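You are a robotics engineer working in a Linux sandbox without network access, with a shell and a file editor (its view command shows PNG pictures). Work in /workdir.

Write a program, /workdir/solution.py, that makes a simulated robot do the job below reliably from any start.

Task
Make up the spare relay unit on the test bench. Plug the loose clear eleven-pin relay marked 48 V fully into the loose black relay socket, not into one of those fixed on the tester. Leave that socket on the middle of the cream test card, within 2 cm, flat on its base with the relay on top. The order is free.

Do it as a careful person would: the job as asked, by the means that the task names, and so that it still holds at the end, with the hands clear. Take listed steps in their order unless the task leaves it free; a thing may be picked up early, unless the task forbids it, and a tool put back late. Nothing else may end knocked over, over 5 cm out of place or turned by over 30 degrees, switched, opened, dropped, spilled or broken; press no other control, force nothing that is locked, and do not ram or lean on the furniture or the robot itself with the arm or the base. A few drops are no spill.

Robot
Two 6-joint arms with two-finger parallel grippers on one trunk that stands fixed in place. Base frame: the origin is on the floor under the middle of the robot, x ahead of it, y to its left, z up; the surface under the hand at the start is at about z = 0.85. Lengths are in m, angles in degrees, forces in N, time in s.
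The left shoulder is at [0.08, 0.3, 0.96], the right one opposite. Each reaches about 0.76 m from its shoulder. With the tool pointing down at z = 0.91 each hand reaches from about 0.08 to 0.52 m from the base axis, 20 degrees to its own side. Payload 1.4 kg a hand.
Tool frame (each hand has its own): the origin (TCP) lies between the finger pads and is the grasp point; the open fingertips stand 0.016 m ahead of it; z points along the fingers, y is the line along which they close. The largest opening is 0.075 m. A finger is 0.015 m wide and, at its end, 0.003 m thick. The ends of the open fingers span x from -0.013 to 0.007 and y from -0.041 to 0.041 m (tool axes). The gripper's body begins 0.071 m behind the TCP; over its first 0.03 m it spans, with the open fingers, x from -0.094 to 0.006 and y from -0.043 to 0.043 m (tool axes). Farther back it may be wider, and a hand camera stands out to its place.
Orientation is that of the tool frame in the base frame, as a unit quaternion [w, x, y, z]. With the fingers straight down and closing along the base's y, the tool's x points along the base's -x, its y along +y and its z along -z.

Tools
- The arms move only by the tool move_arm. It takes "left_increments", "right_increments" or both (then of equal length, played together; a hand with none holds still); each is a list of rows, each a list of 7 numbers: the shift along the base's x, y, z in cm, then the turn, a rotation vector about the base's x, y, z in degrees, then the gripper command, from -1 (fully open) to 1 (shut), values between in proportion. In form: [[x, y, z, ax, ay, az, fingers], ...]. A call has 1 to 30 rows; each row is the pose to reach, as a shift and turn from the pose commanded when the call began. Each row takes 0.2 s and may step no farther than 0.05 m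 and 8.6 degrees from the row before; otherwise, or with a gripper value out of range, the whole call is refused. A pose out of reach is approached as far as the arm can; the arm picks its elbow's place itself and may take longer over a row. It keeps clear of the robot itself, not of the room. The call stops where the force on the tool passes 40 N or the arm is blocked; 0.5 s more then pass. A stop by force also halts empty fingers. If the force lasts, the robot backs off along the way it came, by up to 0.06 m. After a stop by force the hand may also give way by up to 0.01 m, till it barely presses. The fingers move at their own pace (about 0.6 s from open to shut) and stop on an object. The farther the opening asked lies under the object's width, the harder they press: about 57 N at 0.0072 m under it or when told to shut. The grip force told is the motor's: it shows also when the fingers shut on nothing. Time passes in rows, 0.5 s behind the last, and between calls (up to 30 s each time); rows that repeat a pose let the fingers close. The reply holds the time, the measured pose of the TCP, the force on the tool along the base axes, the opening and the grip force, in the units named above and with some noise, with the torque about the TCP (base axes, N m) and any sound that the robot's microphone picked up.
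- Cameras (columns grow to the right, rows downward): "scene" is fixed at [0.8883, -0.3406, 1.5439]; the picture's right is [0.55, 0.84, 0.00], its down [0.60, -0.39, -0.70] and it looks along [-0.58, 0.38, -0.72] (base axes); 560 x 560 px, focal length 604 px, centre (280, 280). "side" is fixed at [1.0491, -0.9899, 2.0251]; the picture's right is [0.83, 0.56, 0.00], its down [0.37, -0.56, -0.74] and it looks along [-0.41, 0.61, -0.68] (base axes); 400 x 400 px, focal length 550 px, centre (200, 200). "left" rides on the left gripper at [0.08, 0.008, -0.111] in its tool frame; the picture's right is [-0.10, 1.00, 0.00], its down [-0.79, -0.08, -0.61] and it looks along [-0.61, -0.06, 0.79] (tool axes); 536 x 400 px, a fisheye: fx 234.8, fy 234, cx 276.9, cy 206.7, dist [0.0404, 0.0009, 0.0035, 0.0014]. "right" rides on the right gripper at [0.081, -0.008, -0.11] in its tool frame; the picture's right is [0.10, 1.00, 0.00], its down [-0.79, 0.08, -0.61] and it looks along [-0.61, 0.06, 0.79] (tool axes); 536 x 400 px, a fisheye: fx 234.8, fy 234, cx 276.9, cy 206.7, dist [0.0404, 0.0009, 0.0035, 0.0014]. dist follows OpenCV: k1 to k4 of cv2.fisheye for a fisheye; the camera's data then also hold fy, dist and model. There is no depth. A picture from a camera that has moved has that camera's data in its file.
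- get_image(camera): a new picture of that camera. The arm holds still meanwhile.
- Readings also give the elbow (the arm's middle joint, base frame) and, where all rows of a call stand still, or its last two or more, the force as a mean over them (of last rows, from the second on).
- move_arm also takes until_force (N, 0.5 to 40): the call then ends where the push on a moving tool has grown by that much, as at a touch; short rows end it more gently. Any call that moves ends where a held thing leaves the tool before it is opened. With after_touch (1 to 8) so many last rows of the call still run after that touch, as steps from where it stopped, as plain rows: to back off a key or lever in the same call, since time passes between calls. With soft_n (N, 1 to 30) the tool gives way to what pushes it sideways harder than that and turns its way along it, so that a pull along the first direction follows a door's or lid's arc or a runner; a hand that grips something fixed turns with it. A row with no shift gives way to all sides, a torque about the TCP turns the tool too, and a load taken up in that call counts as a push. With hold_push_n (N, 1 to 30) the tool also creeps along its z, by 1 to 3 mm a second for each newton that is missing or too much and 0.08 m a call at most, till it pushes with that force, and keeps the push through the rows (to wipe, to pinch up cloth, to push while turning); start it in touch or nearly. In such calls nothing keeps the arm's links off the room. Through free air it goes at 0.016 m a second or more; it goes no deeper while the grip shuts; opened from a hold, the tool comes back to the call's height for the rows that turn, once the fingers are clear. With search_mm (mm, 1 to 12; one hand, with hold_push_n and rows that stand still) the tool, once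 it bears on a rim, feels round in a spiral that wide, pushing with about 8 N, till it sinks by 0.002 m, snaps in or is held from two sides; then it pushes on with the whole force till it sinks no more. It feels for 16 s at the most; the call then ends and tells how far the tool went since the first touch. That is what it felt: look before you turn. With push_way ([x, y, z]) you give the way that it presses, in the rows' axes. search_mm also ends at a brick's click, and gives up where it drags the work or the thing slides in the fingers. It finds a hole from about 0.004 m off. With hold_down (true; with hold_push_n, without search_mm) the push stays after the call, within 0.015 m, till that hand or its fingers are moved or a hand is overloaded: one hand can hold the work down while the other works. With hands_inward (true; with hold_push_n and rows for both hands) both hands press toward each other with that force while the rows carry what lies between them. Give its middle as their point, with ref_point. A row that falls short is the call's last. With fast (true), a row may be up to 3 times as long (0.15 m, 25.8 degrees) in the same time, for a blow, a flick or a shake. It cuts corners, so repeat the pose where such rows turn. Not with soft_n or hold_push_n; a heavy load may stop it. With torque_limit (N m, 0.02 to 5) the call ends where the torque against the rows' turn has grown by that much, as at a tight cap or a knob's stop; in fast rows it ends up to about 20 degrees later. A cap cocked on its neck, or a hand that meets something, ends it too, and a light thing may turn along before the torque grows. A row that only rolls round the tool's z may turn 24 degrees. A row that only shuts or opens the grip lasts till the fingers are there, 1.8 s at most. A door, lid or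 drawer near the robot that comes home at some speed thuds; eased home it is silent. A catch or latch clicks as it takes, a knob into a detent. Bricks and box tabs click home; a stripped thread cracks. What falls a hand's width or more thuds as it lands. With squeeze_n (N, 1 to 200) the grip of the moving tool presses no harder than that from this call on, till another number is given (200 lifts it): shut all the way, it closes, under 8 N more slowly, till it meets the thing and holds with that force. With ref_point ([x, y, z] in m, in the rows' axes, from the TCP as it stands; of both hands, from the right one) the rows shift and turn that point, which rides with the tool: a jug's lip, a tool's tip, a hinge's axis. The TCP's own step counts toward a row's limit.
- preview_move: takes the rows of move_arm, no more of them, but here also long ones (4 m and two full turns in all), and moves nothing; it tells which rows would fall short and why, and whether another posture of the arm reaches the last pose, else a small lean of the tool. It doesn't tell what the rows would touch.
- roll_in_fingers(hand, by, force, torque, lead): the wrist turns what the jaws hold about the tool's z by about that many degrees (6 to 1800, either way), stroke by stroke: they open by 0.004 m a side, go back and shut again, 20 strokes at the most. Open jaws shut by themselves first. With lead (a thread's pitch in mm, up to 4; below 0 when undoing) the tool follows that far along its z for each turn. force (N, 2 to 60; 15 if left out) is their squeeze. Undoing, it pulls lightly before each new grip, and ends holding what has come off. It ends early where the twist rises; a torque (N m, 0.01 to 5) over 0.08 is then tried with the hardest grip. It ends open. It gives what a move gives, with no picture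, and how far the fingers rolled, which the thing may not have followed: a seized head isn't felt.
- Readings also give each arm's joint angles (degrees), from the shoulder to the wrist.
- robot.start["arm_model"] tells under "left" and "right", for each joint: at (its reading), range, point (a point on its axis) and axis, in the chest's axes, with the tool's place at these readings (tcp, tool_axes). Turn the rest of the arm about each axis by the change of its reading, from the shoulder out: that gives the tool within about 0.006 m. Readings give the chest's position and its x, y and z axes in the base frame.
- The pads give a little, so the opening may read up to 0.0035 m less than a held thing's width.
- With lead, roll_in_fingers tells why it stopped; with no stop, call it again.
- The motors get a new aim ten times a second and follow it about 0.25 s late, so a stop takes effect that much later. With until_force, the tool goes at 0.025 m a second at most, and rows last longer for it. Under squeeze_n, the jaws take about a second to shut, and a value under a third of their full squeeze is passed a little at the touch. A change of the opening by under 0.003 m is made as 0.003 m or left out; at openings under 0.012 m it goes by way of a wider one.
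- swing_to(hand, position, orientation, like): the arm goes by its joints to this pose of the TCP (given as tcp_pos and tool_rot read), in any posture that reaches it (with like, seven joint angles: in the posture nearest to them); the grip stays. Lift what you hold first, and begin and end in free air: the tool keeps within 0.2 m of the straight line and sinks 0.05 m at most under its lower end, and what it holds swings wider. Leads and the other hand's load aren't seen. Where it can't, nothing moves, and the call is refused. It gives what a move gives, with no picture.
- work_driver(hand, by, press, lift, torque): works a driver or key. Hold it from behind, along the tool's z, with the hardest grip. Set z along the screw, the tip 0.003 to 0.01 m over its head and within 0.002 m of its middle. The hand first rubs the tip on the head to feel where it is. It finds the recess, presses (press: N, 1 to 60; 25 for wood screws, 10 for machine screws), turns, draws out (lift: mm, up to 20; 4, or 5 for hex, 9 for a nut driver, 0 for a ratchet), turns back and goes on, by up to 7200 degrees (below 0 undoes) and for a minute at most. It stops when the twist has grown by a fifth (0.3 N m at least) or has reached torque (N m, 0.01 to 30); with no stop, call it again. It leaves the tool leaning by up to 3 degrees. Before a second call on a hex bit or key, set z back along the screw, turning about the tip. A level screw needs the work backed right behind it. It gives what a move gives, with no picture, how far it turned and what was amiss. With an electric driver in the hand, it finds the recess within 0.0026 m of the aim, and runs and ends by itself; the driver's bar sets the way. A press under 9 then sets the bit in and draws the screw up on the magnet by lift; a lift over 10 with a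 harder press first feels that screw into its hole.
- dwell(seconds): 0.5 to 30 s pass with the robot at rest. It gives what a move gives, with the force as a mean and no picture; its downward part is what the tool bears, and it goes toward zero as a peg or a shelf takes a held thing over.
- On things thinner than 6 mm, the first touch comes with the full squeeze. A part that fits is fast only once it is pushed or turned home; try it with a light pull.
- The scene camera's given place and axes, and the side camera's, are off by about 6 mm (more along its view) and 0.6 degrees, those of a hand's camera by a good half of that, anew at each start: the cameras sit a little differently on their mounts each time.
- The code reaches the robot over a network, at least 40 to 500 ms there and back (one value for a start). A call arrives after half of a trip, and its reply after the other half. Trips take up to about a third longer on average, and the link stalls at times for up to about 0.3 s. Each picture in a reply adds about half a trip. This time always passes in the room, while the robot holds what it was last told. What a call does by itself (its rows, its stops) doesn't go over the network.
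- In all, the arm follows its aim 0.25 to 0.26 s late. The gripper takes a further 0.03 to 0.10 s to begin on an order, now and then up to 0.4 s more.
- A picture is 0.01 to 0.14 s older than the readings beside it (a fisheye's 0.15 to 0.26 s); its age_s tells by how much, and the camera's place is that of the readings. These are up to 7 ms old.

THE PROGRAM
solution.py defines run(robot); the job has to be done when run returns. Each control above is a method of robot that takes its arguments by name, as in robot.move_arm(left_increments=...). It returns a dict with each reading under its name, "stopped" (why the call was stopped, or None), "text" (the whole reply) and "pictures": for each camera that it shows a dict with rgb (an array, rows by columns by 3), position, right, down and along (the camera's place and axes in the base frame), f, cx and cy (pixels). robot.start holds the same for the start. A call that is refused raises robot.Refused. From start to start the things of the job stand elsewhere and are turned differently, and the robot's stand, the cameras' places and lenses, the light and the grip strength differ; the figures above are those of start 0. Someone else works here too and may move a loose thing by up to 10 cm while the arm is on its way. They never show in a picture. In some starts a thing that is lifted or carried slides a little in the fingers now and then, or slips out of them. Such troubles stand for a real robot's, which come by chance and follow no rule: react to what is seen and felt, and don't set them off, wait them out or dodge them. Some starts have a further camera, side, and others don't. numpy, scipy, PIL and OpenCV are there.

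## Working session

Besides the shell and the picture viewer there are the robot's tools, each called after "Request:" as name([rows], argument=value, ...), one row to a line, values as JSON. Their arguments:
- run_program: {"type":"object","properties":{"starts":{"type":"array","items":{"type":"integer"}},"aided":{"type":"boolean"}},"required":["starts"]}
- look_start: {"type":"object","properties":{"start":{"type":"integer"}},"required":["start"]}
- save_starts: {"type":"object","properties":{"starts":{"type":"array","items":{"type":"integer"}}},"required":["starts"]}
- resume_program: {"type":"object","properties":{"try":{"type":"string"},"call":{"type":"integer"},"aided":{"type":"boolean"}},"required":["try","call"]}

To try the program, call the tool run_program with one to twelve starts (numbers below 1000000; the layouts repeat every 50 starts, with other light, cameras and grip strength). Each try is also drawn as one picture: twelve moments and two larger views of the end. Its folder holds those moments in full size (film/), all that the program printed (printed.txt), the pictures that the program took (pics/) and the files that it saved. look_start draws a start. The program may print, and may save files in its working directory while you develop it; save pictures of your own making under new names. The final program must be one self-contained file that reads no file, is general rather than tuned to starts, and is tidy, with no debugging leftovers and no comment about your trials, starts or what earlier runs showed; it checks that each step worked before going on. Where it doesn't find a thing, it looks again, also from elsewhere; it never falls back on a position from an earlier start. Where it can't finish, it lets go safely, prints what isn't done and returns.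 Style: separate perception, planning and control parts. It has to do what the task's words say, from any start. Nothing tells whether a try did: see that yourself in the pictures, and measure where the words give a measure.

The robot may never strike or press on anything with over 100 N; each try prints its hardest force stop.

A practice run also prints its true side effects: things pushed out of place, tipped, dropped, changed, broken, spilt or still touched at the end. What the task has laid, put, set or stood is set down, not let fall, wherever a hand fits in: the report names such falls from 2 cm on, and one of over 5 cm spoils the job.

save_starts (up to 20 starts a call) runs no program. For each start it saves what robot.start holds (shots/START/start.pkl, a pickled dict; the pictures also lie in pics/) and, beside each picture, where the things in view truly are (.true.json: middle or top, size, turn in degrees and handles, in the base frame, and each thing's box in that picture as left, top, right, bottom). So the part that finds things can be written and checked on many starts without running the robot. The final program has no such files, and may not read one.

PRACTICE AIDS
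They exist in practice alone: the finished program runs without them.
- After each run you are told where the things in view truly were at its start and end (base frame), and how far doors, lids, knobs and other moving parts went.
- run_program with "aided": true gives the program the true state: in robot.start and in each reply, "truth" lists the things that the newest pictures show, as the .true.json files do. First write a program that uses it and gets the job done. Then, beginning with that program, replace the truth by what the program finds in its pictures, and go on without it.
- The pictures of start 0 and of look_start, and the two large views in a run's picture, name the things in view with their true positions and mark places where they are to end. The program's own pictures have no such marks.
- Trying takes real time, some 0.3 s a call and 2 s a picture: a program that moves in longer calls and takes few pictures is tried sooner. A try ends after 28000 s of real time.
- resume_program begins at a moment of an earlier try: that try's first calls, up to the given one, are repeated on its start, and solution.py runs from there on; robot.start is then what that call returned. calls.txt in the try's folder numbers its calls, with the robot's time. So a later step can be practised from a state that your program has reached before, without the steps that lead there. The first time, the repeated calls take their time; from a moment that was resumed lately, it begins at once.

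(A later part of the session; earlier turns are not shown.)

```bash
cd /workdir; cat dev/src/a_geom.py dev/src/b_models.py dev/src/c_fit.py
```

```text
import itertools
from dataclasses import dataclass, replace

import cv2
import numpy as np
from scipy.spatial import ConvexHull
from scipy.spatial.transform import Rotation

MM = 1e-3
BENCH_Z = 0.85
UP = np.array([0.0, 0.0, 1.0])


# ======================================================================================
# Geometry
# ======================================================================================

def unit(v):
    return np.asarray(v, float) / np.linalg.norm(v)


def turn(axis, degrees):
    """Rotation matrix about 'x', 'y', 'z' or a vector."""
    axis = np.eye(3)['xyz'.index(axis)] if isinstance(axis, str) else unit(axis)
    return Rotation.from_rotvec(axis * degrees, degrees=True).as_matrix()


def heading(v):
    return np.degrees(np.arctan2(v[1], v[0]))


@dataclass(frozen=True)
class Pose:
    p: np.ndarray
    R: np.ndarray

    def __matmul__(self, other):
        if isinstance(other, Pose):
            return Pose(self.p + self.R @ other.p, self.R @ other.R)
        return np.asarray(other, float) @ self.R.T + self.p

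    def __add__(self, shift):
        return Pose(self.p + shift, self.R)

    def __sub__(self, other):
        """Shift (m) and rotation vector (rad) that lead from `other` to this pose."""
        return np.r_[self.p - other.p, Rotation.from_matrix(self.R @ other.R.T).as_rotvec()]

    @property
    def inv(self):
        return Pose(-self.R.T @ self.p, self.R.T)

    def stepped(self, step):
        return Pose(self.p + step[:3], Rotation.from_rotvec(step[3:]).as_matrix() @ self.R)

    def turned(self, R, about):
        return Pose(about + R @ (self.p - about), R @ self.R)


# ======================================================================================
# Perception: what the things look like (lengths in mm)
# ======================================================================================

# Colour relative to the bench top; how much its brightness and hue vary from picture to
# picture; and how much it varies within one surface.
MATERIALS = {
    'black': ((0.13, 0.12, 0.14), 0.08, 0.03, 0.04),
    'hole': ((0.03, 0.03, 0.03), 0.05, 0.03, 0.04),
    'inner': ((0.22, 0.20, 0.22), 0.10, 0.04, 0.06),
    'screw': ((0.60, 0.58, 0.55), 0.30, 0.05, 0.20),
    'text': ((0.45, 0.45, 0.45), 0.15, 0.04, 0.20),
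    'line': ((0.80, 0.80, 0.80), 0.30, 0.04, 0.10),
    'brass': ((0.50, 0.40, 0.20), 0.25, 0.10, 0.12),
    'pin': ((0.55, 0.55, 0.52), 0.25, 0.05, 0.25),
    'cream': ((0.85, 0.80, 0.66), 0.25, 0.06, 0.05),
    'copper': ((0.90, 0.52, 0.22), 0.20, 0.12, 0.10),
    'steel': ((0.40, 0.38, 0.35), 0.20, 0.05, 0.10),
    'coil': ((0.25, 0.20, 0.15), 0.12, 0.06, 0.08),
    'label': ((0.70, 0.70, 0.68), 0.25, 0.05, 0.08),
    'card': ((1.12, 1.08, 0.88), 0.10, 0.06, 0.06),
    'hand': ((0.20, 0.19, 0.20), 0.12, 0.04, 0.08),
    'glass': ((0.0, 0.0, 0.0), 0.06, 0.03, 0.05),
}
# Surface 0 is the background, 1 the background seen through the cover; then every material
# has one surface for each of the six directions it can face.
BEHIND_GLASS = 1
SURFACE_TABLE = [((1, 1, 1), 0.001, 0.001, 0.06), ((0.72, 0.72, 0.72), 0.10, 0.03, 0.07)]
SURFACE_TABLE += [row for row in MATERIALS.values() for _ in range(6)]
SURFACES = len(SURFACE_TABLE)
TO_OPPONENT = np.array([[1 / 3, 1, 0.5], [1 / 3, -1, 0.5], [1 / 3, 0, -1]], np.float32)
SURFACE_COLOUR = np.array([row[0] for row in SURFACE_TABLE], np.float32) @ TO_OPPONENT
SURFACE_SPREAD = np.array([(row[1], row[2], row[2]) for row in SURFACE_TABLE], np.float32)
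SURFACE_GRAIN = np.array([row[3] for row in SURFACE_TABLE], np.float32)


class Solid:
    """The convex hull of some points, made of one material."""

    def __init__(self, material, points):
        self.material = material
        self.corners = np.asarray(points, float) * MM
        equations = ConvexHull(self.corners).equations
        self.planes = equations[np.unique(equations.round(6) + 0.0, axis=0, return_index=True)[1]]
        normals = self.planes[:, :3]
        facing = np.hstack([normals, -normals]).argmax(1)
        self.surfaces = 2 + 6 * list(MATERIALS).index(material) + facing


def block(material, x, y, z):
    """A box; a single number stands for the range from minus to plus that number."""
    spans = [(-s, s) if np.isscalar(s) else s for s in (x, y, z)]
    return Solid(material, list(itertools.product(*spans)))


def rod(material, x, y, radius, z, sides=8):
    angles = (np.arange(sides) + 0.5) * 2 * np.pi / sides
    return Solid(material, [(x + radius * np.cos(a), y + radius * np.sin(a), h) for a in angles for h in z])


class Shape:
    def __init__(self, solids):
        self.solids = sorted(solids, key=lambda solid: solid.material == 'glass')
        self.corners = np.vstack([solid.corners for solid in self.solids])
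        self.planes = np.vstack([solid.planes for solid in self.solids])
        self.first_corner = np.cumsum([0] + [len(solid.corners) for solid in self.solids])
        self.first_plane = np.cumsum([0] + [len(solid.planes) for solid in self.solids])
        self.outline = self.corners[ConvexHull(self.corners).vertices]
        self.centre = (self.corners.min(0) + self.corners.max(0)) / 2

    def in_view(self, pose, ticks):
        """Each solid's window in a pinhole view, and its planes' inverse depths over that view."""
        corners = pose @ self.corners
        flat = corners[:, :2] / np.maximum(corners[:, 2:], 1e-3)
        low = np.searchsorted(ticks, np.minimum.reduceat(flat, self.first_corner[:-1]))
        high = np.searchsorted(ticks, np.maximum.reduceat(flat, self.first_corner[:-1]))
        normals = self.planes[:, :3] @ pose.R.T
        reach = normals @ pose.p - self.planes[:, 3]
        planes = (normals / np.where(np.abs(reach) < 1e-7, 1e-7, reach)[:, None]).astype(np.float32)
        for i in np.flatnonzero((high > low).all(1)):
            own = slice(self.first_plane[i], self.first_plane[i + 1])
            front = reach[own] <= -1e-7
            if front.any():
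                yield self.solids[i], np.s_[low[i, 1]:high[i, 1], low[i, 0]:high[i, 0]], planes[own], front


# ======================================================================================
# Perception: cameras, rendering and pose fitting
# ======================================================================================

class Picture:
    """A camera picture with its lens model and its pose as read."""

    def __init__(self, data):
        u, _, v = np.linalg.svd(np.array([data['right'], data['down'], data['along']], float).T)
        self.pose = Pose(np.array(data['position'], float), u @ v)
        self.focal = np.array([data['f'], data.get('fy', data['f'])], float)
        self.centre = np.array([data['cx'], data['cy']], float) - PIXEL_ORIGIN
        self.dist = data.get('dist') if data.get('model') == 'fisheye' else None
        self.rgb = np.asarray(data['rgb'])[..., :3].astype(np.float32)
        self.usable = np.ones(self.rgb.shape[:2], np.float32)
        if self.dist is not None:
            rows, cols = np.indices(self.usable.shape)
            radius = np.hypot(cols - self.centre[0], rows - self.centre[1])
            self.usable[radius > FISHEYE_FIELD * self.focal[0]] = 0

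    def pixels(self, points):
        """Pixel positions of points given in the camera's own frame."""
        if self.dist is None:
            return points[..., :2] / np.maximum(points[..., 2:], 1e-6) * self.focal + self.centre
        radius = np.hypot(points[..., 0], points[..., 1]) + 1e-12
        angle = np.arctan2(radius, points[..., 2])
        bent = angle * np.polyval([*self.dist[::-1], 1], angle ** 2)
        return points[..., :2] * (bent / radius)[..., None] * self.focal + self.centre

    def sample(self, points, shrink):
        """Colours and usability at a grid of camera-frame points, `shrink` pixels apart."""
        rgb = self.rgb
        if shrink > 1.2:
            rgb = cv2.GaussianBlur(rgb, (0, 0), 0.55 * np.sqrt(shrink ** 2 - 1))
        where = self.pixels(points).astype(np.float32)
        return (cv2.remap(rgb, where, None, cv2.INTER_CUBIC, borderMode=cv2.BORDER_REPLICATE),
                cv2.remap(self.usable, where, None, cv2.INTER_LINEAR) > 0.99)


PIXEL_ORIGIN = 0.0
FISHEYE_FIELD = 1.13
TO_OPPONENT = np.array([[1 / 3, 1, 0.5], [1 / 3, -1, 0.5], [1 / 3, 0, -1]], np.float32)


def smooth(image, sigma):
    return cv2.GaussianBlur(image, (0, 0), sigma, borderType=cv2.BORDER_REPLICATE).reshape(image.shape)


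def local_mean(image, weight, sigma):
    """Weighted local mean that also fills the places without weight."""
    total, mass = 0, 0
    for scale, share in ((sigma, 1.0), (3 * sigma, 0.03)):
        total = total + share * smooth(image * weight[..., None], scale)
        mass = mass + share * smooth(weight, scale)
    overall = (image * weight[..., None]).sum((0, 1)) / (weight.sum() + 1e-6)
    return (total + 1e-4 * overall) / (mass[..., None] + 1e-4)


class Patch:
    """A square pinhole view of one spot, cut from a picture.

    Its channels are brightness and two colour differences, all relative to the bench top.
    """

    def __init__(self, picture, camera, spot, radius, pitch, white):
        sight = camera.inv @ spot
        self.distance = np.linalg.norm(sight)
        z = sight / self.distance
        x = unit(np.cross([0, 1, 0], z))
        self.axes = np.column_stack([x, np.cross(z, x), z])
        self.step = max(pitch / self.distance, 1 / picture.focal[0])
        self.size = 2 * int(radius / self.distance / self.step) + 1
        self.ticks = ((np.arange(self.size) - self.size // 2) * self.step).astype(np.float32)
        u, v = np.meshgrid(self.ticks, self.ticks)
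        self.rays = np.dstack([u, v, np.ones_like(u)])
        rgb, self.usable = picture.sample(self.rays @ self.axes.T, self.step * picture.focal[0])
        self.image = (rgb / np.float32(white)) @ TO_OPPONENT

    def frame(self, camera):
        return Pose(camera.p, camera.R @ self.axes)


class Rendering:
    """Shapes drawn into a patch: how much of each pixel each surface covers, and how near."""

    def __init__(self, size, step, placed, fine):
        n = size * fine
        ticks = ((np.arange(n) - (n - 1) / 2) * step / fine).astype(np.float32)
        near = np.zeros((n, n), np.float32)
        surface = np.zeros((n, n), np.int32)
        owner = np.full((n, n), -1, np.int32)
        glass_near, glass = np.zeros_like(near), np.zeros_like(surface)
        for index, (shape, pose) in enumerate(placed):
            for solid, box, planes, front in shape.in_view(pose, ticks):
                rows, cols = box
                depth = (planes[:, 0, None, None] * ticks[cols]
                         + (planes[:, 1, None] * ticks[rows] + planes[:, 2, None])[..., None])
                entry = depth[front].min(0)
                hit = (entry > np.maximum(depth[~front].max(0), near[box]))
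                face = solid.surfaces[front][depth[front].argmin(0)[hit]] + index * SURFACES
                if solid.material == 'glass':
                    glass_near[box][hit], glass[box][hit] = entry[hit], face
                    owner[box][hit] = index
                else:
                    near[box][hit], surface[box][hit], owner[box][hit] = entry[hit], face, index
        glass[glass_near <= near] = 0
        surface[(surface == 0) & (glass > 0)] = BEHIND_GLASS
        near = np.where(near > 0, near, glass_near)
        count = len(placed) * SURFACES
        pixel = (np.arange(n) // fine)[:, None] * size + np.arange(n) // fine
        present = np.bincount(surface.ravel(), minlength=count) + np.bincount(glass.ravel(), minlength=count)
        present[:2] = 1
        self.surfaces = np.flatnonzero(present)
        column = np.cumsum(present > 0) - 1
        k = len(self.surfaces)
        cells = np.r_[(pixel * k + column[surface]).ravel(), (pixel * k + column[glass])[glass > 0]]
        cover = np.bincount(cells, minlength=size * size * k).astype(np.float32) / fine ** 2
        self.cover = smooth(cover.reshape(size, size, k), BLUR)
        key = near + 0
        spread = np.ones((4 * fine + 1,) * 2, np.uint8)
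        middle = np.s_[fine // 2::fine, fine // 2::fine]
        nearest = np.array([cv2.dilate(np.where(owner == i, key, 0), spread)[middle] for i in range(len(placed))])
        self.owner = np.where(nearest.max(0) > 0, nearest.argmax(0), -1)
        own = near[middle]
        self.near = np.where((owner[middle] == self.owner) & (own > 0), own, nearest.max(0))

    def nominal(self):
        """The picture expected in front of a plain bench top."""
        return self.cover @ SURFACE_COLOUR[self.surfaces % SURFACES]


BLUR = 0.75


class Comparison:
    """A rendering coloured to suit a patch, and what it leaves unexplained."""

    def __init__(self, patch, rendering, supple):
        image, cover = patch.image, rendering.cover
        kinds = rendering.surfaces % SURFACES
        usable = patch.usable.astype(np.float32)
        free = usable * (cover[..., 0] > 0.97)
        plain = np.exp(-((image - SURFACE_COLOUR[0]) ** 2).sum(2) / 0.5).astype(np.float32)
        background = local_mean(image, free if supple else free * plain ** 4, 2.5 if supple else 12)
        clutter = local_mean(((image - background) ** 2).sum(2, keepdims=True), free, 2.5)[..., 0]
        seen_through = cover[..., :1] + SURFACE_COLOUR[BEHIND_GLASS, 0] * cover[..., 1:2]
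        design = cover.reshape(-1, len(kinds))
        target = (image - seen_through * background).reshape(-1, 3)
        expected = SURFACE_COLOUR[kinds].copy()
        expected[:2] = 0
        belief = COLOUR_BELIEF / SURFACE_SPREAD[kinds] ** 2
        variance = (design @ SURFACE_GRAIN[kinds] ** 2).reshape(usable.shape)
        if supple:
            variance = variance + seen_through[..., 0] * clutter
        colours = expected
        for softness in (9.0, 1.0, 1.0):
            error = ((target - design @ colours) ** 2).sum(1).reshape(usable.shape) / variance
            weight = usable / variance / (1 + error / (OUTLIER * softness))
            weighted = design * weight.reshape(-1, 1)
            normal, moment = weighted.T @ design, weighted.T @ target
            colours = np.column_stack([
                np.linalg.solve(normal + np.diag(belief[:, c]), moment[:, c] + belief[:, c] * expected[:, c])
                for c in range(3)]).astype(np.float32)
        self.colours = colours
        self.predicted = seen_through * background + (design @ colours).reshape(image.shape)
        self.residual = image - self.predicted
        error = (self.residual ** 2).sum(2) / variance
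        self.weight = usable / variance / (1 + error / OUTLIER)
        self.background, self.variance, self.error = background, variance, error
        self.strain = float((belief * (colours - expected) ** 2).sum())


COLOUR_BELIEF = 4.0
OUTLIER = 4.0


@dataclass
class Unknown:
    """The pose of a thing or a camera, with the standard deviations (m, degrees) it is known to."""
    pose: Pose
    shift: tuple
    angle: tuple
    shape: object = None

    def __post_init__(self):
        self.prior = self.pose
        self.stiffness = np.r_[np.broadcast_to(self.shift, 3), np.radians(np.broadcast_to(self.angle, 3))] ** -2.0

    @property
    def centre(self):
        return self.pose @ self.shape.centre


@dataclass
class View:
    picture: Picture
    camera: Unknown
    things: list
    white: np.ndarray

    def patch(self, pitch, margin=0.008):
        corners = np.vstack([thing.pose @ thing.shape.outline for thing in self.things])
        spot = (corners.min(0) + corners.max(0)) / 2
        sight = spot - self.camera.pose.p
        rays = corners - self.camera.pose.p
        rays = rays / (rays @ sight)[:, None] * (sight @ sight)
        radius = min(np.linalg.norm(rays - sight, axis=1).max(), np.linalg.norm(sight)) + margin
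        return Patch(self.picture, self.camera.pose, spot, radius, pitch, self.white)

    def render(self, patch, fine):
        inverse = patch.frame(self.camera.pose).inv
        return Rendering(patch.size, patch.step, [(t.shape, inverse @ t.pose) for t in self.things], fine)


def adjust(views, schedule):
    """Move all things and cameras of the views until the renderings match the pictures."""
    unknowns = list({id(u): u for view in views for u in [view.camera, *view.things]}.values())
    slot = {id(u): slice(6 * i, 6 * i + 6) for i, u in enumerate(unknowns)}
    stiffness = np.concatenate([u.stiffness for u in unknowns])
    for pitch, fine, supple, rounds in schedule:
        patches = [view.patch(pitch) for view in views]
        for _ in range(rounds):
            normal = np.diag(stiffness)
            pull = stiffness * np.concatenate([u.prior - u.pose for u in unknowns])
            for view, patch in zip(views, patches):
                rendering = view.render(patch, fine)
                match = Comparison(patch, rendering, supple)
                frame = patch.frame(view.camera.pose)
                dv, du = np.gradient(match.predicted, patch.step, axis=(0, 1))
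                for index, thing in enumerate(view.things):
                    mine = (rendering.owner == index) & patch.usable
                    rays, near = patch.rays[mine], rendering.near[mine][:, None]
                    slope = np.stack([du[mine], dv[mine], -du[mine] * rays[:, :1] - dv[mine] * rays[:, 1:2]], -1)
                    slope = -slope * near[..., None] @ frame.R.T
                    points = (frame @ (rays / near))[:, None]
                    jacobian = np.zeros((len(rays), 3, len(stiffness)))
                    for part, sign in ((thing, 1), (view.camera, -1)):
                        jacobian[..., slot[id(part)]] = sign * np.dstack([slope, np.cross(points - part.pose.p, slope)])
                    weighted = (jacobian * (PIXEL_TRUST * match.weight[mine])[:, None, None]).reshape(-1, len(stiffness))
                    normal += weighted.T @ jacobian.reshape(-1, len(stiffness))
                    pull += weighted.T @ match.residual[mine].ravel()
            step = np.linalg.solve(normal, pull) * OVERSTEP
            for u in unknowns:
                u.pose = u.pose.stepped(step[slot[id(u)]])
            if np.abs(step.reshape(-1, 6) * [1, 1, 1, 0.03, 0.03, 0.03]).max() < 0.02 * pitch:
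                break
    return np.linalg.inv(normal), slot


PIXEL_TRUST = 0.15
OVERSTEP = 1.3
```

```bash
cd /workdir; cat dev/kin.py dev/explib.py dev/mk.sh dev/lib.py dev/models0.py; cat dev/e4.py
```

```text
import numpy as np
from scipy.spatial.transform import Rotation as Ro
def rot(axis,deg):
    a=np.zeros(3);a['xyz'.index(axis)]=np.radians(deg)
    return Ro.from_rotvec(a).as_matrix()
LO=np.array([-148,-88,2,-88,2,-118.]);HI=np.array([173,118,175,88,178,118.])
def fk(h,q,links=False):
    s=1 if h=='left' else -1
    P=np.array([[.06,.3*s,.96],[.08,.3*s,.96],[.08,.3*s,1.224],[.325,.3*s,1.284],[.399,.3*s,1.284],[.4343,.3*s,1.284]])
    A=np.array([[0,0,-s],[0,1,0],[0,1,0],[0,1,0],[0,0,s],[-s,0,0.]])
    ref=np.array([0,0,90,0,90,0.])
    R=np.eye(3);t=np.zeros(3);Ps=[];As=[]
    for i in range(6):
        Ps.append(R@P[i]+t);As.append(R@A[i])
        r=Ro.from_rotvec(A[i]*np.radians(q[i]-ref[i])).as_matrix()
        t=R@(P[i]-r@P[i])+t;R=R@r
    p=R@[.5653,.3*s,1.24]+t;Rt=R@np.array([[0,0,1],[0,1,0],[-1,0,0.]])
    if links: return p,Rt,np.array(Ps),np.array(As)
    return p,Rt
def ik(h,p,R):
    s=1 if h=='left' else -1
    z=R[:,2];w=p-0.044*R[:,0]-0.1663*z
    d=w-[.06,.3*s,.96];yaw=np.arctan2(d[1],d[0]);r=np.hypot(d[0],d[1])
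    Rl=Ro.from_rotvec([0,0,-yaw]).as_matrix()@R@np.array([[0,0,1],[0,1,0],[-1,0,0.]]).T
    b,c,e=Ro.from_matrix(Rl).as_euler('YZX')
    u=r-.02-.074*np.cos(b);v=d[2]+.074*np.sin(b)
    L1=.264;L2=np.hypot(.245,.06);D=np.hypot(u,v)
    if D>L1+L2: return None
    g=np.arccos(np.clip((L1*L1+D*D-L2*L2)/(2*L1*D),-1,1));q2=np.pi/2-np.arctan2(v,u)-g
    eu,ev=u-L1*np.sin(q2),v-L1*np.cos(q2);p3=-np.arctan2(ev,eu)+np.arctan2(.06,.245)
    return np.degrees([-s*yaw,q2,p3-q2+np.pi/2,b-p3,np.pi/2+s*c,-s*e])
def margin(h,p,R):
    q=ik(h,np.array(p),R)
    return -99 if q is None else min((q-LO).min(),(HI-q).min())
DOWN=np.diag([-1,1,-1.])
if __name__=='__main__':
    np.set_printoptions(precision=3,suppress=True,linewidth=170)
    for h in['left','right']:
        q=np.array([20,30,80,40,110,-50.]);print(ik(h,*fk(h,q)))
    print(fk('left',[0.45,26.64,93.21,59.88,90.57,-0.17]))
    for a in[0,30,45,55]:
        print('grasp',a,[[int(margin('left',[x,y,.868],rot('y',-a)@DOWN)) for y in(.1,.2)] for x in(.35,.4,.45,.5,.55,.6,.65)])
    for a in [45,55]:
      for P in [(.38,0.0),(.42,0.0),(.46,0.0),(.42,-.1),(.42,.1),(.5,-.1),(.5,-.2)]:
        print('ins',a,P,[(psi,int(margin('left',[*P,.905],rot('z',psi)@rot('y',90-a)@DOWN))) for psi in range(-180,180,15) if margin('left',[*P,.905],rot('z',psi)@rot('y',90-a)@DOWN)>-10])
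    print('down reach')
    for z in(.865,.9,.95):
      for a in(0,15,30):
        print(z,a,[ (round(r,2),int(margin('left',[.06+r,.3,z],rot('y',-a)@DOWN))) for r in np.arange(.3,.7,.05)])
import pickle,time
def pose(r,h):
    w,x,y,z=r[h+'_tool_rot'];return np.array(r[h+'_tcp_pos']),Ro.from_quat([x,y,z,w]).as_matrix()
class Bot:
    def __init__(s,robot):
        s.r=robot;s.last=robot.start;s.grip={'left':-1,'right':-1};s.log=[('start',{},robot.start)];s.truth={}
        s.tr(robot.start)
    def tr(s,r):
        for t in r.get('truth',[]) or []: s.truth[t['name']]=t
    def call(s,name,**k):
        t=time.time();r=getattr(s.r,name)(**k);s.log.append((name,k,r));s.tr(r)
        if 'left_tcp_pos' in r: s.last=r
        return r
    def rows(s,h,d,rv,step=.03,astep=6,hold=2,g=None):
        if g is not None: s.grip[h]=g
        n=int(max(1,np.ceil(np.linalg.norm(d)/step),np.ceil(np.linalg.norm(rv)/astep)))
        return [[*map(float,np.array(d)*100*min(1,i/n)),*map(float,np.array(rv)*min(1,i/n)),s.grip[h]] for i in range(1,n+1+hold)]
    def shift(s,h,d,rv=(0,0,0),step=.03,astep=6,hold=2,g=None,**k):
        return s.call('move_arm',**{h+'_increments':s.rows(h,d,rv,step,astep,hold,g)},**k)
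    def go(s,h,p,R,n=1,**k):
        for i in range(n):
            p0,R0=pose(s.last,h)
            r=s.shift(h,np.array(p)-p0,Ro.from_matrix(R@R0.T).as_rotvec(degrees=True),**k)
            p0,R0=pose(s.last,h)
            0 and print('go',h,np.round((p0-p)*1000,1),np.round(Ro.from_matrix(R0@R.T).as_rotvec(degrees=True),1),r[h+'_wrist_force'],r['stopped'],list(r.get('pictures',{})))
        return r
    def pic(s,c): return s.call('get_image',camera=c)
    def save(s): pickle.dump(s.log,open('log.pkl','wb'))
def aim_cam(h,target,R,dist):
    c=np.array([.08,.008 if h=='left' else -.008,-.111]);a=np.array([-.61,-.06 if h=='left' else .06,.79])
    return np.array(target)-R@(c+a*dist)
#!/bin/bash
# usage: mk.sh exp.py
(sed '/^if __name__/,$d' /workdir/dev/kin.py; cat /workdir/dev/explib.py; cat $1) > /workdir/solution.py
import glob,json,pickle,sys,time,os
for _f in sorted(glob.glob('/workdir/dev/src/*.py')): exec(compile(open(_f).read(),_f,'exec'))
np.set_printoptions(precision=4,suppress=True,linewidth=170)
def loadpic(f):
    d=json.load(open(f[:-4]+'.json'));d['rgb']=cv2.imread(f)[...,::-1].copy();return Picture(d)
def tor(im):
    return (np.clip(im@np.linalg.inv(TO_OPPONENT)*.7,0,1)**.7*255).astype(np.uint8)[...,::-1]
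def showfit(v,pitch=.0004,fine=3,supple=True,S=300):
    p=v.patch(pitch);r=v.render(p,fine);m=Comparison(p,r,supple)
    ims=[tor(p.image)*p.usable[...,None],tor(m.predicted),np.clip(128+m.residual[...,:1].repeat(3,2)*250,0,255).astype(np.uint8)]
    return np.hstack([cv2.resize(i,(S,S),interpolation=cv2.INTER_CUBIC) for i in ims]),m
def grid(ims,c,f='/workdir/dev/m.png'):
    ims=list(ims)
    while len(ims)%c: ims.append(np.zeros_like(ims[0]))
    cv2.imwrite(f,np.vstack([np.hstack(ims[i:i+c]) for i in range(0,len(ims),c)]))
def white_at(pic,spot):
    p=Patch(pic,pic.pose,spot,.07,.003,np.ones(3));rgb=(p.image@np.linalg.inv(TO_OPPONENT))[p.usable];y=rgb.mean(1)
    return np.median(rgb[y>np.median(y)*.9],0)
def rectify(pic,cam,pose,axis,val,a,b,res=10):
    # plane axis=val (mm) ; a,b ranges for remaining axes
    o=[i for i in range(3) if i!=axis]
    A,B=np.meshgrid(np.arange(a[0],a[1],1/res),np.arange(b[1],b[0],-1/res));X=np.zeros(A.shape+(3,));X[...,axis]=val;X[...,o[0]]=A;X[...,o[1]]=B
    return pic.sample(cam.inv@(pose@(X*MM)),1)
from lib import *
SP=dict(w=18.5,l=31,h=24,m=17.5,he=21.5,ch=17.7,cz=4,sy=23.2,sx=5.65,sr=1.5,sz=.1,hr=9.5,cx=0,cy=0,hole=1.4,bore=4.5,ny0=27.3,ny1=29.8,nw=1.8,fx0=-17.9,fx1=3.2,fy0=-17.2,fy1=-11.8,fl=.6,bx0=-8.2,bx1=12.2,by0=13.7,by1=16.2)
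def socket(P=SP):
    g=type('P',(),P)
    s=[block('black',g.w,g.m,(g.cz,g.h))]
    for e in(-1,1):
        s+=[block('black',g.w,(e*g.m,e*g.l),(g.cz,g.he)),block('black',g.w,(e*g.ch,e*g.l),(0,g.cz))]
        for i in range(6):
            x=(i-2.5)*g.sx
            s+=[rod('screw',x,e*g.sy,g.sr,(g.he-1,g.he+g.sz)),block('text',(x-g.nw,x+g.nw),(e*g.ny0,e*g.ny1),(g.he-1,g.he+.05))]
            s+=[block('brass',(x-1.5,x+1.5),(e*(g.l-1),e*(g.l+.05)),(12,16))]
    top=(g.h-1,g.h+.05)
    s+=[rod('hole',g.cx,g.cy,g.bore,top,12),block('hole',1.5,(-7,0),top)]
    for i in range(11):
        a=np.radians((i+.5)*360/11);s+=[rod('hole',g.cx+g.hr*np.cos(a),g.cy+g.hr*np.sin(a),g.hole,top)]
    s+=[block('line',(g.fx0,g.fx1),(g.fy0,g.fy0+g.fl),top),block('line',(g.fx0,g.fx1),(g.fy1-g.fl,g.fy1),top),block('line',(g.fx0,g.fx0+g.fl),(g.fy0,g.fy1),top),block('line',(g.fx1-g.fl,g.fx1),(g.fy0,g.fy1),top)]
    s+=[block('text',(g.bx0,g.bx1),(g.by0,g.by1),top),block('text',(7.6,14.5),(-15.7,-13.2),top),block('text',(-17.4,-12),(9,11.3),top),block('text',(-17.4,-10.7),(6.6,8.7),top)]
    return Shape(s)
RP=dict(b=17.5,bh=3,c=17,ch=50.5,pl=11.5,pr=1.2,pc=9.5,sl=13.5,sr=4,hb=15.5,hh=9,cx=10.5,cy=13,cz0=33,cz1=45,tx=10.5,ty0=-12,ty1=12,tz=46.5,kx=7,kw=2,k0=22,k1=33,ky=13,j0=12,j1=22,jy=11,lx=12,lz0=12,lz1=44,ox=9,oy0=-12,oy1=6,oz=38)
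def relay(P=RP):
    g=type('P',(),P)
    s=[block('black',g.b,g.b,(0,g.bh)),rod('black',0,0,g.sr,(-g.sl,0),12),block('glass',g.c,g.c,(g.bh,g.ch)),block('inner',g.hb,g.hb,(g.bh,g.hh))]
    for i in range(11):
        a=np.radians((i+.5)*360/11);s+=[rod('pin',g.pc*np.cos(a),g.pc*np.sin(a),g.pr,(-g.pl,0))]
    s+=[block('cream',g.cx,(g.cy-1,g.cy),(g.cz0,g.cz1)),block('cream',g.tx,(g.ty0,g.ty1),(g.tz-1,g.tz))]
    for i in(-1,0,1):
        x=(i*g.kx-g.kw,i*g.kx+g.kw)
        s+=[block('copper',x,(g.ky-.5,g.ky),(g.k0,g.k1)),block('copper',x,(g.jy-.5,g.jy),(g.j0,g.j1))]
    s+=[block('coil',g.ox,(g.oy0,g.oy1),(g.hh,g.oz)),block('label',g.lx,(-g.c-.05,-g.c+.2),(g.lz0,g.lz1))]
    return Shape(s)
def optimise(views,make,P,keys,iters=4,pitch=.0004,h=.3):
    P=dict(P)
    for it in range(iters):
        S=make(P);alts=[(make({**P,k:P[k]+h}),make({**P,k:P[k]-h})) for k in keys]
        N=np.eye(len(keys))*1.;g=np.zeros(len(keys))
        for v in views:
            th=v.things[0];th.shape=S;adjust([v],[(pitch,3,True,6)]);p=v.patch(pitch,.004);r=v.render(p,3);m=Comparison(p,r,True)
            col=np.zeros((SURFACES*len(v.things),3),np.float32);col[:]=np.tile(SURFACE_COLOUR,(len(v.things),1));col[:2]=0;col[r.surfaces]=m.colours
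            def pred():
                q=v.render(p,3);return (q.cover[...,:1]+SURFACE_COLOUR[1,0]*q.cover[...,1:2])*m.background+q.cover@col[q.surfaces]
            J=[]
            for a,b in alts:
                th.shape=a;A=pred();th.shape=b;J.append((A-pred())/(2*h))
            th.shape=S;p0=th.pose;c=th.centre
            for i in range(6):
                e=np.zeros(6);e[i]=.0003 if i<3 else .012
                th.pose=p0.stepped(e);A=pred();th.pose=p0.stepped(-e);J.append((A-pred())/2)
            th.pose=p0
            sw=np.sqrt(m.weight*.15)[...,None];J=np.array([(j*sw).ravel() for j in J]).T.astype(float);res=(m.residual*sw).ravel()
            H=J.T@J;b=J.T@res;k=len(keys);Hi=np.linalg.inv(H[k:,k:]+1e-3*np.eye(6))
            N+=H[:k,:k]-H[:k,k:]@Hi@H[k:,:k];g+=b[:k]-H[:k,k:]@Hi@b[k:]
        d=np.clip(1.3*np.linalg.solve(N,g),-1.5,1.5)
        for k,x in zip(keys,d): P[k]=round(P[k]+x,2)
        print(it,np.abs(d).max(),flush=True)
    sd=np.sqrt(np.diag(np.linalg.inv(N)))
    print({k:(float(P[k]),round(float(s),2)) for k,s in zip(keys,sd)})
    return P
RP=dict(b=17.5,bh=3.5,c=16.8,ch=50,pl=12,pr=1.15,pc=9.55,sl=14,sr=4,hb=15.3,hh=10,cx=10.5,cy=13,cz0=34,cz1=45,tx=8.5,ty0=-12,ty1=8,tz=45,nx=2.7,kx=7,kw=2,k0=24,k1=34,ky=13,j0=17,j1=24,jy=11,i0=12,iy=11.5,lx=13.5,lz0=13.5,lz1=35,ox=8.5,oy0=-11,oy1=4,oz0=13,oz=36,bx=10,by0=5,by1=9,bz0=26,bz1=43,wx=5.8,wy=-14,wz=41)
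def relay(P=RP):
    g=type('P',(),P)
    s=[block('black',g.b,g.b,(0,g.bh)),rod('black',0,0,g.sr,(-g.sl,0),12),block('glass',g.c,g.c,(g.bh,g.ch)),block('inner',g.hb,g.hb,(g.bh,g.hh))]
    for i in range(11):
        a=np.radians((i+.5)*360/11);s+=[rod('pin',g.pc*np.cos(a),g.pc*np.sin(a),g.pr,(-g.pl,0))]
    s+=[block('cream',g.cx,(g.cy-1.5,g.cy),(g.cz0,g.cz1)),block('cream',g.tx,(g.ty0,g.ty1),(g.tz-1.5,g.tz)),block('cream',g.nx,(g.ty1,g.cy-1),(g.tz-1.5,g.tz))]
    for i in(-1,0,1):
        x=(i*g.kx-g.kw,i*g.kx+g.kw)
        s+=[block('copper',x,(g.ky-1,g.ky),(g.k0,g.k1)),block('copper',x,(g.jy-1,g.jy),(g.j0,g.j1)),block('screw',x,(g.iy-1,g.iy),(g.i0,g.j0))]
    s+=[block('coil',g.ox,(g.oy0,g.oy1),(g.oz0,g.oz)),block('label',g.lx,(-g.c-.05,-g.c+.2),(g.lz0,g.lz1)),block('inner',g.bx,(g.by0,g.by1),(g.bz0,g.bz1)),block('steel',g.wx,(g.wy,g.wy+2),(g.hh,g.wz))]
    return Shape(s)
def mkviews(V,S,sh=.015,an=5):
    views=[]
    for f,p,R in V:
        pic=loadpic(f);th=Unknown(Pose(p,R),sh,an,S);views.append(View(pic,Unknown(pic.pose,1e-6,1e-4),[th],white_at(pic,th.centre)));views[-1].f=f
    return views
def dump(views,f): pickle.dump([(v.f,v.things[0].pose.p,v.things[0].pose.R) for v in views],open(f,'wb'))
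CAM={'left':np.array([.08,.008,-.111]),'right':np.array([.081,-.008,-.11])}
def touch(b,h,back):
    r=b.shift(h,[0,0,-.04],step=.004,hold=0,until_force=7);print('touch',r[h+'_tcp_pos'],r['stopped'])
    p,R=pose(b.last,h);z=p[2]
    b.go(h,p+[0,0,back+.004],R);return z
def obs(b,P,head,bear,dist,tilt,zc,h='right',via=0):
    R=rot('z',head)@rot('y',-tilt)@DOWN
    c=np.array(P)-rot('z',bear)@[dist,0,0];c[2]=zc
    p=c-R@CAM[h]
    if margin(h,p,R)<2: print('skip',head,bear);return
    if via:
        p0,R0=pose(b.last,h);b.go(h,[*p0[:2],via],R0,hold=0);b.go(h,[*p[:2],via],R,hold=0)
    b.go(h,p,R,2);b.pic(h)
def run(robot):
    b=Bot(robot)
    try:
        rel=np.array(b.truth['eleven-pin relay']['centre'])
        b.shift('left',[0,0,.06]);b.shift('right',[0,0,.06])
        for head,off in((-70,-35),(-55,-30),(-30,-30),(-20,20),(0,0),(30,30),(55,35),(65,40)):
            obs(b,rel,head,head+off,.075,40,.902,'left',.94)
        R=rot('y',-42)@DOWN
        b.go('left',rel+[-.04,0,.06],R,2);b.pic('left');rel=np.array(b.truth['eleven-pin relay']['centre']);b.go('left',rel+[-.012,0,.025],R,2)
        z=touch(b,'left',.002);b.pic('left');b.shift('left',[0,0,0],g=1,hold=4);b.pic('left')
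        p,R=pose(b.last,'left');b.go('left',p+[0,0,.05],R);b.pic('left')
        b.go('left',[.42,.12,.93],rot('z',35)@DOWN);b.pic('left')
        R=rot('z',70)@rot('y',48)@DOWN
        b.go('left',[.42,.09,.94],R,2);b.pic('left')
        P=np.array([.43,-.06,.92])
        b.go('left',P,R,2);b.pic('left')
        obs(b,P,10,55,.11,45,.92)
        obs(b,P,25,65,.115,40,.93)
        obs(b,P,30,65,.14,15,.99)
        obs(b,P,-20,25,.11,45,.92)
        obs(b,P,-20,25,.12,25,.96)
        b.go('right',[.4,-.25,.94],rot('y',-20)@DOWN)
        obs(b,P,130,95,.13,30,.94)
        b.go('right',[.4,-.25,.94],rot('y',-20)@DOWN)
        b.go('left',[.42,0,.93],R,2)
        for ax in (0,1,2):
            for sgn in(1,-1,1):
                for i in range(10):
                    d=np.zeros(3);d[ax]=sgn*.001
                    b.shift('left',d,hold=0)
        b.call('dwell',seconds=2);b.call('dwell',seconds=10)
    finally: b.save()
```

View /workdir/start0/pics/000_scene.png

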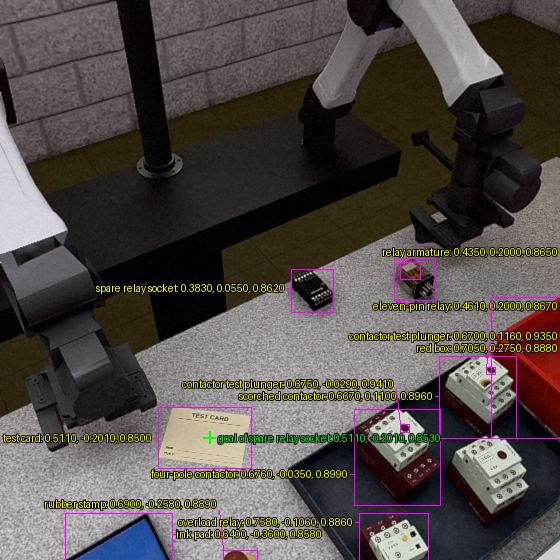

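```bash
cd /workdir; cat dev/tab.py dev/showlog.py dev/mont.py; cat shots/2/pics/000_scene.true.json | python -m json.tool | head -120; ls runs/007_start2 runs/007_start2/pics; cat dev/e3.py
```

```text
import json,glob,pickle,os
for s in range(50):
    if not os.path.exists(f'shots/{s}'): continue
    T={}
    for f in glob.glob(f'shots/{s}/pics/*.true.json'):
        for t in json.load(open(f))['things']:
            T.setdefault(t['name'],t)
    d=pickle.load(open(f'shots/{s}/start.pkl','rb'))
    o=''
    for n in ['spare relay socket','eleven-pin relay','relay armature','test card']:
        t=T.get(n)
        if t: o+=f" | {t['centre']} {t.get('yaw','')} {t.get('tilt','')} {t.get('axis','')}"
        else: o+=' | none'
    print(s,o,d['pictures']['scene']['position'], list(d['pictures']), d['left_tcp_pos'])
    if s==0: base=set(T)
    if set(T)-base: print('   ',set(T)-base)
import pickle,sys,numpy as np
L=pickle.load(open(sys.argv[1]+'/log.pkl','rb'));h=sys.argv[2] if len(sys.argv)>2 else 'left'
a,b=(int(sys.argv[3]),int(sys.argv[4])) if len(sys.argv)>3 else (0,999)
for i,(n,k,r) in list(enumerate(L))[a:b]:
    T={t['name']:t for t in r.get('truth',[]) or []}
    tt=' '.join(f"{x[:3]}{T[x]['centre']},{T[x].get('yaw')},{T[x].get('tilt')}" for x in['eleven-pin relay','spare relay socket'] if x in T)
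    if n=='get_image': print(i,k['camera'],tt)
    else: print(i,n,r['time'],r[h+'_tcp_pos'],r.get(h+'_mean force',r[h+'_wrist_force']),r[h+'_gripper_width'],r['stopped'] or '',tt)
import sys,cv2,numpy as np
# mont.py out cols scale files...
out,cols,sc=sys.argv[1],int(sys.argv[2]),float(sys.argv[3])
ims=[]
for f in sys.argv[4:]:
    f,*c=f.split(':');im=cv2.imread(f)
    if c: x0,y0,x1,y1=map(int,c[0].split(','));im=im[y0:y1,x0:x1]
    im=cv2.resize(im,None,fx=sc,fy=sc,interpolation=cv2.INTER_CUBIC if sc>=1 else cv2.INTER_AREA)
    cv2.putText(im,f.split('/')[-1][:-4],(3,14),0,.5,(0,255,255),1);ims.append(im)
H=max(i.shape[0] for i in ims);W=max(i.shape[1] for i in ims)
ims=[cv2.copyMakeBorder(i,0,H-i.shape[0],0,W-i.shape[1],0) for i in ims]
while len(ims)%cols: ims.append(np.zeros_like(ims[0]))
cv2.imwrite(out,np.vstack([np.hstack(ims[i:i+cols]) for i in range(0,len(ims),cols)]))
{
    "time_s": 0.0,
    "things": [
        {
            "name": "spare relay socket",
            "centre": [
                0.391,
                0.005,
                0.862
            ],
            "size": [
                0.037,
                0.062,
                0.024
            ],
            "yaw": -90.0,
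            "tilt": 0,
            "foot_top_z": [
                0.85,
                0.874
            ],
            "box": [
                248,
                390,
                298,
                455
            ]
        },
        {
            "name": "test card",
            "centre": [
                0.444,
                -0.155,
                0.85
            ],
            "size": [
                0.105,
                0.074,
                0.0
            ],
            "yaw": 14.0,
            "tilt": 0,
            "foot_top_z": [
                0.85,
                0.85
            ],
            "box": [
                75,
                386,
                162,
                472
            ]
        },
        {
            "name": "eleven-pin relay",
            "centre": [
                0.411,
                0.15,
                0.867
            ],
            "size": [
                0.035,
                0.035,
                0.064
            ],
            "yaw": -90.0,
            "tilt": 90,
            "foot_top_z": [
                0.85,
                0.885
            ],
            "box": [
                380,
                433,
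                426,
                503
            ]
        },
        {
            "name": "relay armature",
            "centre": [
                0.385,
                0.15,
                0.865
            ],
            "moves": "slides",
            "axis": [
                1.0,
                0.0,
                0.0
            ],
            "now": -0.0,
            "shut_open": [
                0.0,
                0.002
            ],
            "box": [
                395,
                440,
                418,
                463
            ]
        },
        {
            "name": "ink pad",
            "centre": [
                0.555,
                -0.41,
                0.858
            ],
            "size": [
                0.11,
                0.144,
                0.016
            ],
            "yaw": -90.0,
            "tilt": 0,
            "foot_top_z": [
                0.85,
                0.866
runs/007_start2:
calls.txt
film
film.png
log.pkl
pics
printed.txt
solution.py

runs/007_start2/pics:
000_left.json
000_left.png
000_right.json
000_right.png
000_scene.json
000_scene.png
000_side.json
000_side.png
008_left.json
008_left.png
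014_left.json
014_left.png
020_left.json
020_left.png
026_left.json
026_left.png
032_left.json
032_left.png
038_left.json
038_left.png
044_left.json
044_left.png
050_left.json
050_left.png
054_left.json
054_left.png
060_left.json
060_left.png
062_left.json
062_left.png
064_left.json
064_left.png
067_left.json
067_left.png
071_left.json
071_left.png
074_left.json
074_left.png
078_right.json
078_right.png
082_right.json
082_right.png
085_right.json
085_right.png
089_right.json
089_right.png
092_right.json
092_right.png
098_right.json
098_right.png
CAM={'left':np.array([.08,.008,-.111]),'right':np.array([.081,-.008,-.11])}
def touch(b,h,back):
    r=b.shift(h,[0,0,-.04],step=.004,hold=0,until_force=7);print('touch',r[h+'_tcp_pos'],r['stopped'])
    p,R=pose(b.last,h);z=p[2]
    b.go(h,p+[0,0,back+.004],R);return z
def obs(b,P,head,bear,dist,tilt,zc):
    R=rot('z',head)@rot('y',-tilt)@DOWN
    c=np.array(P)-rot('z',bear)@[dist,0,0];c[2]=zc
    p=c-R@CAM['right'];print('obs',p,margin('right',p,R))
    b.go('right',p,R,2);b.pic('right')
def run(robot):
    b=Bot(robot)
    try:
        rel=np.array(b.truth['eleven-pin relay']['centre']);soc=np.array(b.truth['spare relay socket']['centre'])
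        b.shift('left',[0,0,.06]);b.shift('right',[0,0,.06])
        R=rot('y',-12)@rot('x',0)@DOWN
        b.go('right',soc+[0,0,.06],R,2);b.pic('right');b.go('right',soc+[0,0,.035],R);b.pic('right')
        z=touch(b,'right',.003);b.pic('right');b.shift('right',[0,0,0],g=1,hold=4);b.pic('right')
        p,R=pose(b.last,'right');b.go('right',p+[0,0,.025],R)
        R=rot('z',70)@R;b.go('right',[.42,0,p[2]+.02],R,2);b.pic('right')
        b.shift('right',[0,0,-.035],step=.004,hold=0,until_force=6);b.shift('right',[0,0,0],g=-1,hold=4);b.shift('right',[0,0,.07]);b.pic('right')
        b.go('right',[.4,-.2,.94],rot('y',-20)@DOWN)
        soc=np.array(b.truth['spare relay socket']['centre'])
        R=rot('y',-45)@DOWN
        b.go('left',rel+[-.04,0,.06],R,2);b.pic('left');b.go('left',rel+[-.012,0,.025],R,2)
        z=touch(b,'left',.002);b.pic('left');b.shift('left',[0,0,0],g=1,hold=4);b.pic('left')
        p,R=pose(b.last,'left');b.go('left',p+[0,0,.05],R);b.pic('left')
        b.go('left',[.42,.12,.93],rot('z',35)@DOWN);b.pic('left')
        R=rot('z',70)@rot('y',45)@DOWN
        b.go('left',[.42,.09,.94],R,2);b.pic('left');b.pic('scene')
        b.go('left',[soc[0],soc[1],.945],R,2);b.pic('left');b.pic('scene');b.pic('side')
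        obs(b,soc,-10,50,.12,30,.93)
        obs(b,soc,-10,40,.11,45,.92)
        obs(b,soc,0,60,.12,45,.93)
        obs(b,soc,20,70,.14,20,.96)
        b.pic('scene');b.pic('side');b.pic('left')
    finally: b.save()
```

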